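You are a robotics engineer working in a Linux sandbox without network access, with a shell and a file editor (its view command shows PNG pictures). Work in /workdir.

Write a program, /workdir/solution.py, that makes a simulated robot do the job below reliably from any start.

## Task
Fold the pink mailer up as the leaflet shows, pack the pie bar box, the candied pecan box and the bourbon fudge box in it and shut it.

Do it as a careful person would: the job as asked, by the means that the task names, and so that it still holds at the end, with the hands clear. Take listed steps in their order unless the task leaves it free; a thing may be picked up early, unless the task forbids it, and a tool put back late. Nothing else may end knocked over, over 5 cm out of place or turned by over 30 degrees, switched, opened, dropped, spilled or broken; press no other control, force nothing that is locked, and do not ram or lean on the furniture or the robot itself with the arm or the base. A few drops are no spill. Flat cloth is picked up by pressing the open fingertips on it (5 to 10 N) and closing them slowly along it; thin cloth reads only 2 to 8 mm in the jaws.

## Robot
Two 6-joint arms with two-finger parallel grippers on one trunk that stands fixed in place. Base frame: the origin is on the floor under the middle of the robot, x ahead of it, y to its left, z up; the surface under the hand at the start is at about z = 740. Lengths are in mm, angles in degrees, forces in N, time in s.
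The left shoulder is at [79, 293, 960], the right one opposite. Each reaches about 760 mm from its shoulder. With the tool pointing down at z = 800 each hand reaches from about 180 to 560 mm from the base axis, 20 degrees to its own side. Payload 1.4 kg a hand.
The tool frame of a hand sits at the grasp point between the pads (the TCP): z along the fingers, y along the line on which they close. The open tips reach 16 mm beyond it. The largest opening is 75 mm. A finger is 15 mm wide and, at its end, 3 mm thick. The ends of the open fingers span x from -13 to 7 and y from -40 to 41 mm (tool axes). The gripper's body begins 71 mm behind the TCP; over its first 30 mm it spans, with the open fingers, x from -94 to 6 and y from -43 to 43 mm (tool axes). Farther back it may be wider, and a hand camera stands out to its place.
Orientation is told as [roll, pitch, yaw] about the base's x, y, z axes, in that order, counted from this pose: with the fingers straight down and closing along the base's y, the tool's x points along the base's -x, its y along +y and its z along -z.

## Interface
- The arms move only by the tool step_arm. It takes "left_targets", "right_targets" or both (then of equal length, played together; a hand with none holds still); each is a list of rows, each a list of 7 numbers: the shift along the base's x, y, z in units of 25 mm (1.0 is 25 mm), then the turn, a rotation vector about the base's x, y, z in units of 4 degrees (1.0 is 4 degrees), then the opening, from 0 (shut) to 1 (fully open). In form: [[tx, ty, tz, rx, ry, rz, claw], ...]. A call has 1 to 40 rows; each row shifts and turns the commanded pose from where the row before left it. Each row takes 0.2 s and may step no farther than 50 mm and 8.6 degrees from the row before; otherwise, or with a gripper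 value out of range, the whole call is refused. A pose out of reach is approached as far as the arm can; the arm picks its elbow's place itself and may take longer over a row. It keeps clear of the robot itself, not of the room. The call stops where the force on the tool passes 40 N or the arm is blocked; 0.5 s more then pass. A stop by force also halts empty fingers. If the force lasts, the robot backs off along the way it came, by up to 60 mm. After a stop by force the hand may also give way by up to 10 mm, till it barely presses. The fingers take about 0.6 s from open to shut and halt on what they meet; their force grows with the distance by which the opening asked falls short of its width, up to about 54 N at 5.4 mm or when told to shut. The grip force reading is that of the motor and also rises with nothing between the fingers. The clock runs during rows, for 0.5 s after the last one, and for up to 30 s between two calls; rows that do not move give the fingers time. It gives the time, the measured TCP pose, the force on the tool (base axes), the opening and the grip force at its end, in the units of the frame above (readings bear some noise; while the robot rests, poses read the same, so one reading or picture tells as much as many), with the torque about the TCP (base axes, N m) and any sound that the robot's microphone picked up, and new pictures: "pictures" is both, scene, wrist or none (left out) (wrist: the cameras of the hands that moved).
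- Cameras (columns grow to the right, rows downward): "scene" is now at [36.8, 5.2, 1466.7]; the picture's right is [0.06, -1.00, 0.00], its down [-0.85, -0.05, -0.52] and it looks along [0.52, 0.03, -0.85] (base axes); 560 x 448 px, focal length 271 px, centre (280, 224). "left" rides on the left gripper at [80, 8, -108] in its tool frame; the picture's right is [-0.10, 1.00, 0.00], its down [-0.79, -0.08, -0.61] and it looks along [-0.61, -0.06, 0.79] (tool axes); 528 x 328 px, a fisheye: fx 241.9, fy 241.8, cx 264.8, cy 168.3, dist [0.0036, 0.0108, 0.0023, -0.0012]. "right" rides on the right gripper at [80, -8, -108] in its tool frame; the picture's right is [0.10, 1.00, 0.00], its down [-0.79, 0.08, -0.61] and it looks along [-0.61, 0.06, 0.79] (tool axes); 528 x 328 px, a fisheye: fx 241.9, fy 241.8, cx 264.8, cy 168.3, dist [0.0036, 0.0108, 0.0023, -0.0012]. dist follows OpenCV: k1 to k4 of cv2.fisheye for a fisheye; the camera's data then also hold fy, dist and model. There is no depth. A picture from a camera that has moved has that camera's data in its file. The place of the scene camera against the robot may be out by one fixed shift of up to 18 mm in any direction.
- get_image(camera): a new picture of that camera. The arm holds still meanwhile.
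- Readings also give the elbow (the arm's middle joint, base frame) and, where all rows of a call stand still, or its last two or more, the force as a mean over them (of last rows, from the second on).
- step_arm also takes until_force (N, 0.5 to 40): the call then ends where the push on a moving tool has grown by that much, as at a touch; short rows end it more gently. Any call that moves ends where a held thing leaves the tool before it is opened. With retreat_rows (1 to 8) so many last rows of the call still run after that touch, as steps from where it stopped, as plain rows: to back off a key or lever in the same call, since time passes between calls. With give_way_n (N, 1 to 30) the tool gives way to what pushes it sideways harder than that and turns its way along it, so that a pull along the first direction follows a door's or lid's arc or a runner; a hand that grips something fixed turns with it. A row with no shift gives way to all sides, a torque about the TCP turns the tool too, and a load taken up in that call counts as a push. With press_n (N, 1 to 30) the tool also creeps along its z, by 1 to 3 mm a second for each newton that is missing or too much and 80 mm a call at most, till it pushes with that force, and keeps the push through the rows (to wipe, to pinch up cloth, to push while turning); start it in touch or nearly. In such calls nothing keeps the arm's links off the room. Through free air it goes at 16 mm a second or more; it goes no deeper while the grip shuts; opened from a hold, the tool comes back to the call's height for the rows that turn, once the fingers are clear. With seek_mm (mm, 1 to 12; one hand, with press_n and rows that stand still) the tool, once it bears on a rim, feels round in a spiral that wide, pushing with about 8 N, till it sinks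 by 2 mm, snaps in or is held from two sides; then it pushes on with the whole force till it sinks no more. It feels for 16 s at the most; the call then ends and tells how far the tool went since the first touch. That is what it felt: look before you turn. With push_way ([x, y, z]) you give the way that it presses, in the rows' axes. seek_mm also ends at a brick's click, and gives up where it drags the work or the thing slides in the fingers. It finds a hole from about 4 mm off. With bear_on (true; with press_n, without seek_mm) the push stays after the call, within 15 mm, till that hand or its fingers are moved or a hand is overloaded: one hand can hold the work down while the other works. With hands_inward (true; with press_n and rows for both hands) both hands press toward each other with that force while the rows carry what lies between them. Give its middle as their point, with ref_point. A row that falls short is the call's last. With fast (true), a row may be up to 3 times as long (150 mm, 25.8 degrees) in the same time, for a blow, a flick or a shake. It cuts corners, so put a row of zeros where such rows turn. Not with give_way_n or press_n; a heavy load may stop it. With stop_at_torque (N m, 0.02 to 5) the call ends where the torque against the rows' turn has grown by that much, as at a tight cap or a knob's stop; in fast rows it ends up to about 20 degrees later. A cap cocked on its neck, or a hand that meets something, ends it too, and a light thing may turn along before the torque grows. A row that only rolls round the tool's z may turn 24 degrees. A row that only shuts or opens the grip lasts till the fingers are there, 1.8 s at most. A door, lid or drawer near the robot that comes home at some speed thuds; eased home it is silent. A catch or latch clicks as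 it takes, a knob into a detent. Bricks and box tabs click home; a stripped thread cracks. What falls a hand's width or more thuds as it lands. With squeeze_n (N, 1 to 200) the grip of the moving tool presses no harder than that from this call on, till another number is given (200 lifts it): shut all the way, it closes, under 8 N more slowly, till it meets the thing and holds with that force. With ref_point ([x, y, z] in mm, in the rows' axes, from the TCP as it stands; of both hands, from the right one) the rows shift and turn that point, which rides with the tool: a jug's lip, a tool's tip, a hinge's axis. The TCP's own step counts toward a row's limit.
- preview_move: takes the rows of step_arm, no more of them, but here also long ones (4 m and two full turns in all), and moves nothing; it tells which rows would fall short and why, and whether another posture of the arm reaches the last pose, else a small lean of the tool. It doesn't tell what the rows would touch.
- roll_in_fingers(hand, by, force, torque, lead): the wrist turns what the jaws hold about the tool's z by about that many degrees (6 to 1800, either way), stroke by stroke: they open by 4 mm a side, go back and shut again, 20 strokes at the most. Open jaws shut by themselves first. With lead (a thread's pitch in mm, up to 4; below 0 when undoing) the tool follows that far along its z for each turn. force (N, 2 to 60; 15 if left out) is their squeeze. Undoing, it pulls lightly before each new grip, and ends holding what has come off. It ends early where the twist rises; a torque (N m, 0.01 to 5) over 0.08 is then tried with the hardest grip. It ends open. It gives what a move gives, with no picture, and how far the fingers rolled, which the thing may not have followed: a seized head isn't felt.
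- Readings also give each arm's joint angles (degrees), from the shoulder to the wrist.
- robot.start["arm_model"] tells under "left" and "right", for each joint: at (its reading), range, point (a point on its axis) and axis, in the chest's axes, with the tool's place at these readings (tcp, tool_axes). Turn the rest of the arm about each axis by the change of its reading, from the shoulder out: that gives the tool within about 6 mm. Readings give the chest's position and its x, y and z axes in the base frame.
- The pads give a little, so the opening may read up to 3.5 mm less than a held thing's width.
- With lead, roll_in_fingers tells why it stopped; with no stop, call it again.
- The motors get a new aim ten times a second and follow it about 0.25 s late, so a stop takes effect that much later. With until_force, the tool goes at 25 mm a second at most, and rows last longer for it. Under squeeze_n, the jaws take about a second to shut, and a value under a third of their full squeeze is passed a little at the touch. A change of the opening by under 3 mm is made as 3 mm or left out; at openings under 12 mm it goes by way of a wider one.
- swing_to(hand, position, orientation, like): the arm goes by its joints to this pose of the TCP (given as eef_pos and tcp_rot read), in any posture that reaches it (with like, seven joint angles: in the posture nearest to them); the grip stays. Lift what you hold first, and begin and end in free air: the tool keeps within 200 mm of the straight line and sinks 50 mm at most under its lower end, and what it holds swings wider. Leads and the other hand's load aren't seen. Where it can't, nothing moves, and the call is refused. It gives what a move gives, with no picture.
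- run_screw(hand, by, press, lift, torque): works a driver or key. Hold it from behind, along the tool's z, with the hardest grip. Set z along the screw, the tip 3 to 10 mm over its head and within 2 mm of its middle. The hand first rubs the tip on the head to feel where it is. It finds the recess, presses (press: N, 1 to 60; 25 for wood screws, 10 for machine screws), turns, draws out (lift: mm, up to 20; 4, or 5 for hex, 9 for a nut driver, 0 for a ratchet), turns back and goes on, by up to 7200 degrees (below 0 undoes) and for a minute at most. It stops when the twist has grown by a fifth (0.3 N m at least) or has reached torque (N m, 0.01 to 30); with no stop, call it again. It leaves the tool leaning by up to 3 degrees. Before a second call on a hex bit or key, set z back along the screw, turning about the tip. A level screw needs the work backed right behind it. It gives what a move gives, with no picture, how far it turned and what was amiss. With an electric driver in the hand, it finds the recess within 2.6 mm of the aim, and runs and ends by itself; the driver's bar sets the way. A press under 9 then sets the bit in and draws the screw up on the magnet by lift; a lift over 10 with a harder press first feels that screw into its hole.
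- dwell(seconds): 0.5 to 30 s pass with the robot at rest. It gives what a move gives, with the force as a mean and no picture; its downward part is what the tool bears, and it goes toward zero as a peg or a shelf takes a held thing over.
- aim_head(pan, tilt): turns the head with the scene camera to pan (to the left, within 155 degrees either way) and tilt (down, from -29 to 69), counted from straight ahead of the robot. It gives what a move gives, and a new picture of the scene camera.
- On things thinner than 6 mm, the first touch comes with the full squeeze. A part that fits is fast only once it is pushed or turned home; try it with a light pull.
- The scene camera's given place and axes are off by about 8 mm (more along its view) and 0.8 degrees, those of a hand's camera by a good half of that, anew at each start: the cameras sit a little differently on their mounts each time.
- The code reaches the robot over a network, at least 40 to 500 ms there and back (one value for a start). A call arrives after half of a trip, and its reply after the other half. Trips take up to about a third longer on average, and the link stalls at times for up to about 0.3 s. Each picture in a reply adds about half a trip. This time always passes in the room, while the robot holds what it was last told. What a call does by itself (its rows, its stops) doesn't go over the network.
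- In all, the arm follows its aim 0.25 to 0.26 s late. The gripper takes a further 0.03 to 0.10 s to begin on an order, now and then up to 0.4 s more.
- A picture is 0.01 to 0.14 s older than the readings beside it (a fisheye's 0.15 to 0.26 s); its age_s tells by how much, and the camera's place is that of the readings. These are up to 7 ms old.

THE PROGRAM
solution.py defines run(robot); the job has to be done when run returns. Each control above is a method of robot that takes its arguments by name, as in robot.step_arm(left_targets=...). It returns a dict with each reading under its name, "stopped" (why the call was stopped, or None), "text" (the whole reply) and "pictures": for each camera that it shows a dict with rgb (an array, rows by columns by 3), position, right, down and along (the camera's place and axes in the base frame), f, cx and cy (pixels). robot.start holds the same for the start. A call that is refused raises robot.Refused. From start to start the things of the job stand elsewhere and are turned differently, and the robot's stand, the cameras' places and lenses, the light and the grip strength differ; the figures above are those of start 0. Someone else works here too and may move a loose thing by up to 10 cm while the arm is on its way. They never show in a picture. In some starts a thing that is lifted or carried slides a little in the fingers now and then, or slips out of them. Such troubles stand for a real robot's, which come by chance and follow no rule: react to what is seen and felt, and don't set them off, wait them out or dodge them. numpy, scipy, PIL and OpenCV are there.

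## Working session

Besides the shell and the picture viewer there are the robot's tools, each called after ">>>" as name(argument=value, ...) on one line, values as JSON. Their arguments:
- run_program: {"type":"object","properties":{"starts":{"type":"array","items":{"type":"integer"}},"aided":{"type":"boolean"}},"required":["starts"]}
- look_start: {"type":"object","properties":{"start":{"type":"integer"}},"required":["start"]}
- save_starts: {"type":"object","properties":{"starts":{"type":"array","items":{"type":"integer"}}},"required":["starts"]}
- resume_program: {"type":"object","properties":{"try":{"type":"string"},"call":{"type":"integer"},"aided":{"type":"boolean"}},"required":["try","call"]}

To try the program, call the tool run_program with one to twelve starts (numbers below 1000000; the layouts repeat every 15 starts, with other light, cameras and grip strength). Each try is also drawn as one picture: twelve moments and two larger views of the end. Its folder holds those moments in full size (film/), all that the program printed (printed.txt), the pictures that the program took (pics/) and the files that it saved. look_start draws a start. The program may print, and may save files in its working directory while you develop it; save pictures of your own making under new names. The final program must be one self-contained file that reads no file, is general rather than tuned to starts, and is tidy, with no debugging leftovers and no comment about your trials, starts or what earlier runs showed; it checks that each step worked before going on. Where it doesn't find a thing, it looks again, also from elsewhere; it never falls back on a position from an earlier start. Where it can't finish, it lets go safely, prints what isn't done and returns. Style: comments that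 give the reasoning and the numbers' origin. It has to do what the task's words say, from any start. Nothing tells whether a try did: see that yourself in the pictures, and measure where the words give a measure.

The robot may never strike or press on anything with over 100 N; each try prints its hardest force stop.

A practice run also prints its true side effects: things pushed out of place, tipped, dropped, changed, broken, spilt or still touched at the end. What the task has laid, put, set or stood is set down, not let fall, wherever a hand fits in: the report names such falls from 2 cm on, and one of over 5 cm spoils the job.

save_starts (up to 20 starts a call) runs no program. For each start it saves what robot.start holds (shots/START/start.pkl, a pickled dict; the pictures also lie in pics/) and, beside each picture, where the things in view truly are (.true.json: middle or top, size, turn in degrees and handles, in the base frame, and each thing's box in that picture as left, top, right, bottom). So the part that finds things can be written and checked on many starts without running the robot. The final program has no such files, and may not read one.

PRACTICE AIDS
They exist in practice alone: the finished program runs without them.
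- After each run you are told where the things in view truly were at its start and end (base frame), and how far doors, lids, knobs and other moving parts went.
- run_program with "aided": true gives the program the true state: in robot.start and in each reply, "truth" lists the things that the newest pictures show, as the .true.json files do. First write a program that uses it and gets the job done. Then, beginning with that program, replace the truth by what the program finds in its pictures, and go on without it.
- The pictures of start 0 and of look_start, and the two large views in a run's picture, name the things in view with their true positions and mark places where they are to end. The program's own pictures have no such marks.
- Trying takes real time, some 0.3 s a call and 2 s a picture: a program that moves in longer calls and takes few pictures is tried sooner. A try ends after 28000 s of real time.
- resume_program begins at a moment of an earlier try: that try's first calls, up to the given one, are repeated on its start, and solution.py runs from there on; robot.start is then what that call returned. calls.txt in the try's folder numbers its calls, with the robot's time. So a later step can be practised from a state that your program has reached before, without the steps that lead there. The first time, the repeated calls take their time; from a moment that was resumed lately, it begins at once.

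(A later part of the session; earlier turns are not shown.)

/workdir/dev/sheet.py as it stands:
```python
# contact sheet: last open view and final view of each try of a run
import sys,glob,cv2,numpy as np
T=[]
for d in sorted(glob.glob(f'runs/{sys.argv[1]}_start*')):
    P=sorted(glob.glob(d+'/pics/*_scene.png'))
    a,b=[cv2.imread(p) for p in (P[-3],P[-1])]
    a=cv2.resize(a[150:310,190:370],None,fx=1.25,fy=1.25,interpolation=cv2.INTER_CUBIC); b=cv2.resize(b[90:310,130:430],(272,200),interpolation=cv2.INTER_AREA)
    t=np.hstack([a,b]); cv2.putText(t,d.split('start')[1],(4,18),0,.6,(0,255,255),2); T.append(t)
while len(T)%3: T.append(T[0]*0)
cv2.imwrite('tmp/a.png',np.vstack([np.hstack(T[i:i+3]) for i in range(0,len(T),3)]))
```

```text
truly, at the start (base frame, mm): pink mailer middle [386.0, 111.0, 741.0], turned -154.0 degrees; pie bar box middle [444.0, 466.0, 750.0], turned -123.0 degrees; pink mailer inside top [388.0, 107.0, 743.0], turned -154.0 degrees; candied pecan box middle [369.0, 318.0, 750.0], turned 156.0 degrees; bourbon fudge box middle [318.0, -193.0, 750.0], turned 99.0 degrees; pink mailer right back ear middle [311.0, -30.0, 741.0], turned to 0.0 degrees (shut 90.0, open 0.0); pink mailer right outer wall middle [264.0, 52.0, 741.0], turned to -0.0 degrees (shut 90.0, open 0.0); pink mailer right wall top middle [233.0, 37.0, 741.0], turned to -0.0 degrees (shut 90.0, open 0.0); pink mailer right inner wall middle [202.0, 23.0, 741.0], turned to -0.0 degrees (shut 90.0, open 0.0); pink mailer right lid wing middle [364.0, -111.0, 741.0], turned to 0.0 degrees (shut 90.0, open 0.0); pink mailer right front ear middle [229.0, 140.0, 741.0], turned to -0.0 degrees (shut 90.0, open 0.0); pink mailer back wall middle [427.0, 24.0, 741.0], turned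 to -0.0 degrees (shut 90.0, open 0.0); pink mailer left front ear middle [461.0, 251.0, 741.0], turned to -0.0 degrees (shut 90.0, open 0.0); pink mailer front wall middle [345.0, 197.0, 741.0], turned to 0.0 degrees (shut 90.0, open 0.0); pink mailer lid middle [468.0, -60.0, 741.0], turned to -0.0 degrees (shut 90.0, open 0.0); pink mailer left outer wall middle [508.0, 169.0, 741.0], turned to 0.0 degrees (shut 90.0, open 0.0)
truly, at the end (base frame, mm): pink mailer front wall middle [402.0, 98.0, 773.0], turned to 89.2 degrees (shut 90.0, open 0.0); pink mailer tuck flap middle [402.0, 95.0, 772.0], turned to 88.7 degrees (shut 90.0, open 0.0); pink mailer lid middle [406.0, 34.0, 802.0], turned to 90.9 degrees (shut 90.0, open 0.0); pink mailer left wall top middle [506.0, 40.0, 805.0], turned to 83.1 degrees (shut 90.0, open 0.0); pink mailer right wall top middle [306.0, 27.0, 805.0], turned to 83.7 degrees (shut 90.0, open 0.0); pink mailer back wall middle [410.0, -29.0, 773.0], turned to 91.2 degrees (shut 90.0, open 0.0); pink mailer left inner wall middle [502.0, 40.0, 774.0], turned to 96.2 degrees (shut 90.0, open 0.0); pink mailer right inner wall middle [310.0, 28.0, 774.0], turned to 95.7 degrees (shut 90.0, open 0.0); pink mailer left outer wall middle [509.0, 40.0, 773.0], turned to 89.6 degrees (shut 90.0, open 0.0); pink mailer right outer wall middle [302.0, 27.0, 773.0], turned to 89.6 degrees (shut 90.0, open 0.0)
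truly, parts that move: pink mailer right back ear turns from 90 (shut) to 0 (open) degrees: 0 at the start, -51.9 to 156.4 on the way, 89.6 at the end; pink mailer right outer wall turns from 90 (shut) to 0 (open) degrees: -0 at the start, -0.1 to 90.4 on the way, 89.6 at the end; pink mailer right wall top turns from 90 (shut) to 0 (open) degrees: -0 at the start, -0 to 98.7 on the way, 83.7 at the end; pink mailer right inner wall turns from 90 (shut) to 0 (open) degrees: -0 at the start, -0 to 111.1 on the way, 95.7 at the end; pink mailer right lid wing turns from 90 (shut) to 0 (open) degrees: 0 at the start, -1.8 to 172 on the way, 94.7 at the end; pink mailer right front ear turns from 90 (shut) to 0 (open) degrees: -0 at the start, -71.3 to 165.5 on the way, 89.6 at the end; pink mailer back wall turns from 90 (shut) to 0 (open) degrees: -0 at the start, -0.9 to 154.6 on the way, 91.2 at the end; pink mailer left front ear turns from 90 (shut) to 0 (open) degrees: -0 at the start, -71.3 to 165.3 on the way, 89.6 at the end

start 257: the program ran to its end; ended at 1069 s after 367 calls; force stops 0; side effects: none; picture: runs/103_start257/film.png
truly, at the start (base frame, mm): pink mailer middle [334.0, -128.0, 741.0], turned -79.0 degrees; pie bar box middle [298.0, 241.0, 750.0], turned -110.0 degrees; pink mailer inside top [338.0, -127.0, 743.0], turned -79.0 degrees; candied pecan box middle [446.0, 277.0, 750.0], turned 151.0 degrees; bourbon fudge box middle [596.0, -369.0, 750.0], turned 130.0 degrees; pink mailer right outer wall middle [359.0, -260.0, 741.0], turned to 0.0 degrees (shut 90.0, open 0.0); pink mailer right front ear middle [265.0, -271.0, 741.0], turned to -0.0 degrees (shut 90.0, open 0.0); pink mailer right wall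 top middle [365.0, -295.0, 741.0], turned to 0.0 degrees (shut 90.0, open 0.0); pink mailer front wall middle [241.0, -145.0, 741.0], turned to 0.0 degrees (shut 90.0, open 0.0); pink mailer right inner wall middle [372.0, -328.0, 741.0], turned to 0.0 degrees (shut 90.0, open 0.0); pink mailer right back ear middle [450.0, -237.0, 741.0], turned to 0.0 degrees (shut 90.0, open 0.0); pink mailer left inner wall middle [297.0, 73.0, 741.0], turned to 0.0 degrees (shut 90.0, open 0.0); pink mailer back wall middle [428.0, -110.0, 741.0], turned to -0.0 degrees (shut 90.0, open 0.0); pink mailer left wall top middle [303.0, 39.0, 741.0], turned to 0.0 degrees (shut 90.0, open 0.0); pink mailer left outer wall middle [310.0, 5.0, 741.0], turned to 0.0 degrees (shut 90.0, open 0.0); pink mailer left back ear middle [403.0, 16.0, 741.0], turned to 0.0 degrees (shut 90.0, open 0.0)
truly, at the end (base frame, mm): pink mailer front wall middle [384.0, 104.0, 773.0], turned to 89.2 degrees (shut 90.0, open 0.0); pink mailer tuck flap middle [384.0, 101.0, 772.0], turned to 88.7 degrees (shut 90.0, open 0.0); pink mailer lid middle [390.0, 40.0, 802.0], turned to 90.9 degrees (shut 90.0, open 0.0); pink mailer left wall top middle [490.0, 50.0, 805.0], turned to 83.3 degrees (shut 90.0, open 0.0); pink mailer right wall top middle [290.0, 30.0, 805.0], turned to 82.0 degrees (shut 90.0, open 0.0); pink mailer left inner wall middle [486.0, 50.0, 774.0], turned to 96.0 degrees (shut 90.0, open 0.0); pink mailer back wall middle [396.0, -23.0, 773.0], turned to 91.2 degrees (shut 90.0, open 0.0); pink mailer left outer wall middle [493.0, 50.0, 773.0], turned to 89.6 degrees (shut 90.0, open 0.0); pink mailer right inner wall middle [294.0, 31.0, 774.0], turned to 97.3 degrees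 (shut 90.0, open 0.0); pink mailer right outer wall middle [287.0, 30.0, 773.0], turned to 89.6 degrees (shut 90.0, open 0.0)
truly, parts that move: pink mailer right outer wall turns from 90 (shut) to 0 (open) degrees: 0 at the start, -0.1 to 90.5 on the way, 89.6 at the end; pink mailer right front ear turns from 90 (shut) to 0 (open) degrees: -0 at the start, -68.5 to 166.1 on the way, 89.6 at the end; pink mailer right wall top turns from 90 (shut) to 0 (open) degrees: 0 at the start, 0 to 99.2 on the way, 82 at the end; pink mailer front wall turns from 90 (shut) to 0 (open) degrees: 0 at the start, 0 to 159.6 on the way, 89.2 at the end; pink mailer right inner wall turns from 90 (shut) to 0 (open) degrees: 0 at the start, 0 to 111.4 on the way, 97.3 at the end; pink mailer right back ear turns from 90 (shut) to 0 (open) degrees: 0 at the start, -57.1 to 155.2 on the way, 89.6 at the end; pink mailer left inner wall turns from 90 (shut) to 0 (open) degrees: 0 at the start, -0.3 to 107.7 on the way, 96 at the end; pink mailer back wall turns from 90 (shut) to 0 (open) degrees: -0 at the start, -0.8 to 156.2 on the way, 91.2 at the end

start 258: the program ran to its end; ended at 1081 s after 361 calls; force stops 0; side effects: none; picture: runs/103_start258/film.png
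truly, at the start (base frame, mm): pink mailer middle [358.0, 141.0, 741.0], turned -97.0 degrees; pie bar box middle [598.0, 341.0, 750.0], turned -14.0 degrees; pink mailer inside top [362.0, 141.0, 743.0], turned -97.0 degrees; candied pecan box middle [505.0, 542.0, 750.0], turned -119.0 degrees; bourbon fudge box middle [289.0, -182.0, 750.0], turned 113.0 degrees; pink mailer right front ear middle [249.0, 25.0, 741.0], turned to -0.0 degrees (shut 90.0, open 0.0); pink mailer left front ear middle [279.0, 280.0, 741.0], turned to -0.0 degrees (shut 90.0, open 0.0); pink mailer right wall top middle [338.0, -27.0, 741.0], turned to 0.0 degrees (shut 90.0, open 0.0); pink mailer right outer wall middle [342.0, 7.0, 741.0], turned to 0.0 degrees (shut 90.0, open 0.0); pink mailer right inner wall middle [334.0, -61.0, 741.0], turned to 0.0 degrees (shut 90.0, open 0.0); pink mailer left wall top middle [378.0, 310.0, 741.0], turned to 0.0 degrees (shut 90.0, open 0.0); pink mailer left inner wall middle [382.0, 344.0, 741.0], turned to 0.0 degrees (shut 90.0, open 0.0); pink mailer left outer wall middle [374.0, 275.0, 741.0], turned to 0.0 degrees (shut 90.0, open 0.0); pink mailer front wall middle [263.0, 152.0, 741.0], turned to 0.0 degrees (shut 90.0, open 0.0); pink mailer right back ear middle [437.0, 3.0, 741.0], turned to 0.0 degrees (shut 90.0, open 0.0); pink mailer left back ear middle [467.0, 258.0, 741.0], turned to 0.0 degrees (shut 90.0, open 0.0)
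truly, at the end (base frame, mm): pink mailer front wall middle [394.0, 95.0, 773.0], turned to 89.2 degrees (shut 90.0, open 0.0); pink mailer tuck flap middle [395.0, 92.0, 772.0], turned to 88.7 degrees (shut 90.0, open 0.0); pink mailer lid middle [398.0, 30.0, 802.0], turned to 90.9 degrees (shut 90.0, open 0.0); pink mailer left wall top middle [498.0, 37.0, 805.0], turned to 84.2 degrees (shut 90.0, open 0.0); pink mailer right wall top middle [298.0, 25.0, 805.0], turned to 84.7 degrees (shut 90.0, open 0.0); pink mailer back wall middle [402.0, -33.0, 773.0], turned to 91.2 degrees (shut 90.0, open 0.0); pink mailer right lid wing middle [308.0, 26.0, 779.0], turned to 95.0 degrees (shut 90.0, open 0.0); pink mailer left inner wall middle [494.0, 36.0, 774.0], turned to 95.1 degrees (shut 90.0, open 0.0); pink mailer right inner wall middle [302.0, 25.0, 774.0], turned to 94.6 degrees (shut 90.0, open 0.0); pink mailer left outer wall middle [502.0, 37.0, 773.0], turned to 89.6 degrees (shut 90.0, open 0.0); pink mailer right outer wall middle [295.0, 25.0, 773.0], turned to 89.6 degrees (shut 90.0, open 0.0); leaflet middle [805.0, 240.0, 873.0], turned -100.0 degrees
truly, parts that move: pink mailer right front ear turns from 90 (shut) to 0 (open) degrees: -0 at the start, -70.8 to 166.3 on the way, 89.6 at the end; pink mailer left front ear turns from 90 (shut) to 0 (open) degrees: -0 at the start, -70.8 to 165 on the way, 89.6 at the end; pink mailer right wall top turns from 90 (shut) to 0 (open) degrees: 0 at the start, 0 to 99 on the way, 84.7 at the end; pink mailer right outer wall turns from 90 (shut) to 0 (open) degrees: 0 at the start, -0.1 to 90.4 on the way, 89.6 at the end; pink mailer right inner wall turns from 90 (shut) to 0 (open) degrees: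 0 at the start, 0 to 109.5 on the way, 94.6 at the end; pink mailer left wall top turns from 90 (shut) to 0 (open) degrees: 0 at the start, -0.2 to 99.8 on the way, 84.2 at the end; pink mailer left inner wall turns from 90 (shut) to 0 (open) degrees: 0 at the start, 0 to 107.8 on the way, 95.1 at the end; pink mailer left outer wall turns from 90 (shut) to 0 (open) degrees: 0 at the start, 0 to 90.4 on the way, 89.6 at the end

start 259: the program ran to its end; ended at 950 s after 329 calls; force stops 0; side effects: none; picture: runs/103_start259/film.png
truly, at the start (base frame, mm): pink mailer middle [428.0, -13.0, 741.0], turned -130.0 degrees; pie bar box middle [386.0, 239.0, 750.0], turned -38.0 degrees; pink mailer inside top [431.0, -16.0, 743.0], turned -130.0 degrees; candied pecan box middle [382.0, 495.0, 750.0], turned 92.0 degrees; bourbon fudge box middle [528.0, -297.0, 750.0], turned 78.0 degrees; pink mailer right outer wall middle [342.0, -117.0, 741.0], turned to 0.0 degrees (shut 90.0, open 0.0); pink mailer right wall top middle [320.0, -144.0, 741.0], turned to 0.0 degrees (shut 90.0, open 0.0); pink mailer right inner wall middle [298.0, -171.0, 741.0], turned to 0.0 degrees (shut 90.0, open 0.0); pink mailer right front ear middle [273.0, -52.0, 741.0], turned to -0.0 degrees (shut 90.0, open 0.0); pink mailer left front ear middle [437.0, 146.0, 741.0], turned to -0.0 degrees (shut 90.0, open 0.0); pink mailer right back ear middle [419.0, -172.0, 741.0], turned to 0.0 degrees (shut 90.0, open 0.0); pink mailer front wall middle [355.0, 48.0, 741.0], turned to 0.0 degrees (shut 90.0, open 0.0); pink mailer left outer wall middle [514.0, 91.0, 741.0], turned to 0.0 degrees (shut 90.0, open 0.0); pink mailer back wall middle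 [502.0, -74.0, 741.0], turned to -0.0 degrees (shut 90.0, open 0.0); pink mailer left wall top middle [536.0, 118.0, 741.0], turned to 0.0 degrees (shut 90.0, open 0.0); pink mailer left inner wall middle [558.0, 144.0, 741.0], turned to 0.0 degrees (shut 90.0, open 0.0)
truly, at the end (base frame, mm): pink mailer front wall middle [394.0, 103.0, 773.0], turned to 89.2 degrees (shut 90.0, open 0.0); pink mailer lid middle [399.0, 39.0, 802.0], turned to 90.9 degrees (shut 90.0, open 0.0); pink mailer left wall top middle [499.0, 48.0, 805.0], turned to 82.7 degrees (shut 90.0, open 0.0); pink mailer right wall top middle [299.0, 30.0, 805.0], turned to 81.7 degrees (shut 90.0, open 0.0); pink mailer back wall middle [405.0, -24.0, 773.0], turned to 91.2 degrees (shut 90.0, open 0.0); pink mailer left inner wall middle [495.0, 48.0, 774.0], turned to 96.6 degrees (shut 90.0, open 0.0); pink mailer right inner wall middle [303.0, 31.0, 774.0], turned to 97.5 degrees (shut 90.0, open 0.0); pink mailer left outer wall middle [502.0, 48.0, 773.0], turned to 89.6 degrees (shut 90.0, open 0.0); pink mailer right outer wall middle [296.0, 30.0, 773.0], turned to 89.6 degrees (shut 90.0, open 0.0)
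truly, parts that move: pink mailer right outer wall turns from 90 (shut) to 0 (open) degrees: 0 at the start, -0.2 to 90.4 on the way, 89.6 at the end; pink mailer right wall top turns from 90 (shut) to 0 (open) degrees: 0 at the start, -0.1 to 99.4 on the way, 81.7 at the end; pink mailer right inner wall turns from 90 (shut) to 0 (open) degrees: 0 at the start, 0 to 111.5 on the way, 97.5 at the end; pink mailer right front ear turns from 90 (shut) to 0 (open) degrees: -0 at the start, -70.1 to 166.7 on the way, 89.6 at the end; pink mailer left front ear turns from 90 (shut) to 0 (open) degrees: -0 at the start, -70.1 to 165.8 on the way, 89.6 at the end; pink mailer right back ear turns from 90 (shut) to 0 (open) degrees: 0 at the start, -48.7 to 159.5 on the way, 89.9 at the end; pink mailer front wall turns from 90 (shut) to 0 (open) degrees: 0 at the start, 0 to 160 on the way, 89.2 at the end; pink mailer left outer wall turns from 90 (shut) to 0 (open) degrees: 0 at the start, -0.1 to 90.4 on the way, 89.6 at the end

start 260: the program ran to its end; ended at 1050 s after 327 calls; force stops 1, the hardest at 40 N; side effects: none; picture: runs/103_start260/film.png
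truly, at the start (base frame, mm): pink mailer middle [470.0, 65.0, 741.0], turned -56.0 degrees; pie bar box middle [444.0, 399.0, 750.0], turned -75.0 degrees; pink mailer inside top [474.0, 67.0, 743.0], turned -56.0 degrees; candied pecan box middle [618.0, 373.0, 750.0], turned 65.0 degrees; bourbon fudge box middle [423.0, -327.0, 750.0], turned -136.0 degrees; pink mailer left inner wall middle [356.0, 234.0, 741.0], turned to 0.0 degrees (shut 90.0, open 0.0); pink mailer left wall top middle [375.0, 205.0, 741.0], turned to 0.0 degrees (shut 90.0, open 0.0); pink mailer left outer wall middle [395.0, 176.0, 741.0], turned to 0.0 degrees (shut 90.0, open 0.0); pink mailer left front ear middle [320.0, 118.0, 741.0], turned to -0.0 degrees (shut 90.0, open 0.0); pink mailer left back ear middle [476.0, 224.0, 741.0], turned to 0.0 degrees (shut 90.0, open 0.0); pink mailer front wall middle [391.0, 11.0, 741.0], turned to 0.0 degrees (shut 90.0, open 0.0); pink mailer left lid wing middle [563.0, 267.0, 741.0], turned to 0.0 degrees (shut 90.0, open 0.0); pink mailer back wall middle [550.0, 118.0, 741.0], turned to -0.0 degrees (shut 90.0, open 0.0); pink mailer lid middle [627.0, 171.0, 741.0], turned to 0.0 degrees (shut 90.0, open 0.0); pink mailer right front ear middle [464.0, -95.0, 741.0], turned to -0.0 degrees (shut 90.0, open 0.0)
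truly, at the end (base frame, mm): pink mailer front wall middle [400.0, 94.0, 773.0], turned to 89.2 degrees (shut 90.0, open 0.0); pink mailer lid middle [404.0, 29.0, 802.0], turned to 90.9 degrees (shut 90.0, open 0.0); pink mailer left wall top middle [504.0, 36.0, 805.0], turned to 81.5 degrees (shut 90.0, open 0.0); pink mailer right wall top middle [304.0, 23.0, 805.0], turned to 83.3 degrees (shut 90.0, open 0.0); pink mailer back wall middle [408.0, -34.0, 773.0], turned to 91.2 degrees (shut 90.0, open 0.0); pink mailer left inner wall middle [500.0, 36.0, 774.0], turned to 97.7 degrees (shut 90.0, open 0.0); pink mailer right inner wall middle [308.0, 23.0, 774.0], turned to 96.0 degrees (shut 90.0, open 0.0); pink mailer left outer wall middle [507.0, 36.0, 773.0], turned to 89.6 degrees (shut 90.0, open 0.0); pink mailer right outer wall middle [301.0, 23.0, 773.0], turned to 89.6 degrees (shut 90.0, open 0.0)
truly, parts that move: pink mailer left inner wall turns from 90 (shut) to 0 (open) degrees: 0 at the start, 0 to 110.1 on the way, 97.7 at the end; pink mailer left wall top turns from 90 (shut) to 0 (open) degrees: 0 at the start, -0.1 to 99.7 on the way, 81.5 at the end; pink mailer left outer wall turns from 90 (shut) to 0 (open) degrees: 0 at the start, 0 to 90.4 on the way, 89.6 at the end; pink mailer left front ear turns from 90 (shut) to 0 (open) degrees: -0 at the start, -68.3 to 165.5 on the way, 89.6 at the end; pink mailer left back ear turns from 90 (shut) to 0 (open) degrees: 0 at the start, -50 to 161.9 on the way, 89.6 at the end; pink mailer front wall turns from 90 (shut) to 0 (open) degrees: 0 at the start, 0 to 159.2 on the way, 89.2 at the end; pink mailer left lid wing turns from 90 (shut) to 0 (open) degrees: 0 at the start,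 -1.3 to 172 on the way, 95.3 at the end; pink mailer back wall turns from 90 (shut) to 0 (open) degrees: -0 at the start, -0.8 to 154 on the way, 91.2 at the end

start 261: the program ran to its end; ended at 1473 s after 498 calls; force stops 1, the hardest at 40 N; side effects: none; picture: runs/103_start261/film.png
truly, at the start (base frame, mm): pink mailer middle [335.0, -20.0, 741.0], turned 25.0 degrees; pie bar box middle [303.0, 427.0, 750.0], turned 164.0 degrees; pink mailer inside top [334.0, -16.0, 743.0], turned 25.0 degrees; candied pecan box middle [474.0, 373.0, 750.0], turned -135.0 degrees; bourbon fudge box middle [305.0, -387.0, 750.0], turned -121.0 degrees; pink mailer left outer wall middle [213.0, -77.0, 741.0], turned to -0.0 degrees (shut 90.0, open 0.0); pink mailer left front ear middle [258.0, -159.0, 741.0], turned to -0.0 degrees (shut 90.0, open 0.0); pink mailer left wall top middle [181.0, -91.0, 741.0], turned to -0.0 degrees (shut 90.0, open 0.0); pink mailer right lid wing middle [360.0, 202.0, 741.0], turned to 0.0 degrees (shut 90.0, open 0.0); pink mailer front wall middle [375.0, -106.0, 741.0], turned to 0.0 degrees (shut 90.0, open 0.0); pink mailer left inner wall middle [150.0, -106.0, 741.0], turned to -0.0 degrees (shut 90.0, open 0.0); pink mailer left back ear middle [179.0, 12.0, 741.0], turned to 0.0 degrees (shut 90.0, open 0.0); pink mailer tuck flap middle [218.0, 234.0, 741.0], turned to -0.0 degrees (shut 90.0, open 0.0); pink mailer lid middle [256.0, 152.0, 741.0], turned to -0.0 degrees (shut 90.0, open 0.0); pink mailer back wall middle [295.0, 67.0, 741.0], turned to -0.0 degrees (shut 90.0, open 0.0); pink mailer right back ear middle [413.0, 120.0, 741.0], turned to 0.0 degrees (shut 90.0, open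 0.0)
truly, at the end (base frame, mm): pink mailer front wall middle [395.0, 106.0, 773.0], turned to 89.1 degrees (shut 90.0, open 0.0); pink mailer tuck flap middle [396.0, 103.0, 772.0], turned to 88.7 degrees (shut 90.0, open 0.0); pink mailer lid middle [402.0, 41.0, 802.0], turned to 90.9 degrees (shut 90.0, open 0.0); pink mailer left wall top middle [502.0, 52.0, 805.0], turned to 83.4 degrees (shut 90.0, open 0.0); pink mailer right wall top middle [300.0, 31.0, 806.0], turned to 60.2 degrees (shut 90.0, open 0.0); pink mailer right inner wall middle [317.0, 33.0, 781.0], turned to 93.1 degrees (shut 90.0, open 0.0); pink mailer back wall middle [408.0, -21.0, 773.0], turned to 91.2 degrees (shut 90.0, open 0.0); pink mailer left inner wall middle [498.0, 52.0, 774.0], turned to 95.9 degrees (shut 90.0, open 0.0); pink mailer left outer wall middle [505.0, 52.0, 773.0], turned to 89.6 degrees (shut 90.0, open 0.0); pink mailer right outer wall middle [298.0, 31.0, 773.0], turned to 87.9 degrees (shut 90.0, open 0.0)
truly, parts that move: pink mailer left outer wall turns from 90 (shut) to 0 (open) degrees: -0 at the start, -0 to 90.4 on the way, 89.6 at the end; pink mailer left front ear turns from 90 (shut) to 0 (open) degrees: -0 at the start, -66.8 to 165.6 on the way, 89.6 at the end; pink mailer left wall top turns from 90 (shut) to 0 (open) degrees: -0 at the start, -0.2 to 99.5 on the way, 83.4 at the end; pink mailer right lid wing turns from 90 (shut) to 0 (open) degrees: 0 at the start, -5.5 to 172 on the way, 118.3 at the end; pink mailer front wall turns from 90 (shut) to 0 (open) degrees: 0 at the start, 0 to 159.2 on the way, 89.1 at the end; pink mailer left inner wall turns from 90 (shut) to 0 (open) degrees: -0 at the start, -0 to 110.6 on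 the way, 95.9 at the end; pink mailer left back ear turns from 90 (shut) to 0 (open) degrees: 0 at the start, -59.9 to 159.4 on the way, 89.5 at the end; pink mailer tuck flap turns from 90 (shut) to 0 (open) degrees: -0 at the start, -0 to 125.5 on the way, 88.7 at the end
```

```bash
cd /workdir && python3 dev/sheet.py 103; grep -H -i "not done" runs/103_*/printed.txt; for s in 260 261; do echo == $s; cat runs/103_start$s/printed.txt; done; wc -l runs/103_*/printed.txt
```

```text
== 260
== 261
0 runs/103_start250/printed.txt
0 runs/103_start251/printed.txt
0 runs/103_start252/printed.txt
0 runs/103_start253/printed.txt
0 runs/103_start254/printed.txt
0 runs/103_start255/printed.txt
0 runs/103_start256/printed.txt
0 runs/103_start257/printed.txt
0 runs/103_start258/printed.txt
0 runs/103_start259/printed.txt
0 runs/103_start260/printed.txt
0 runs/103_start261/printed.txt
0 total
```

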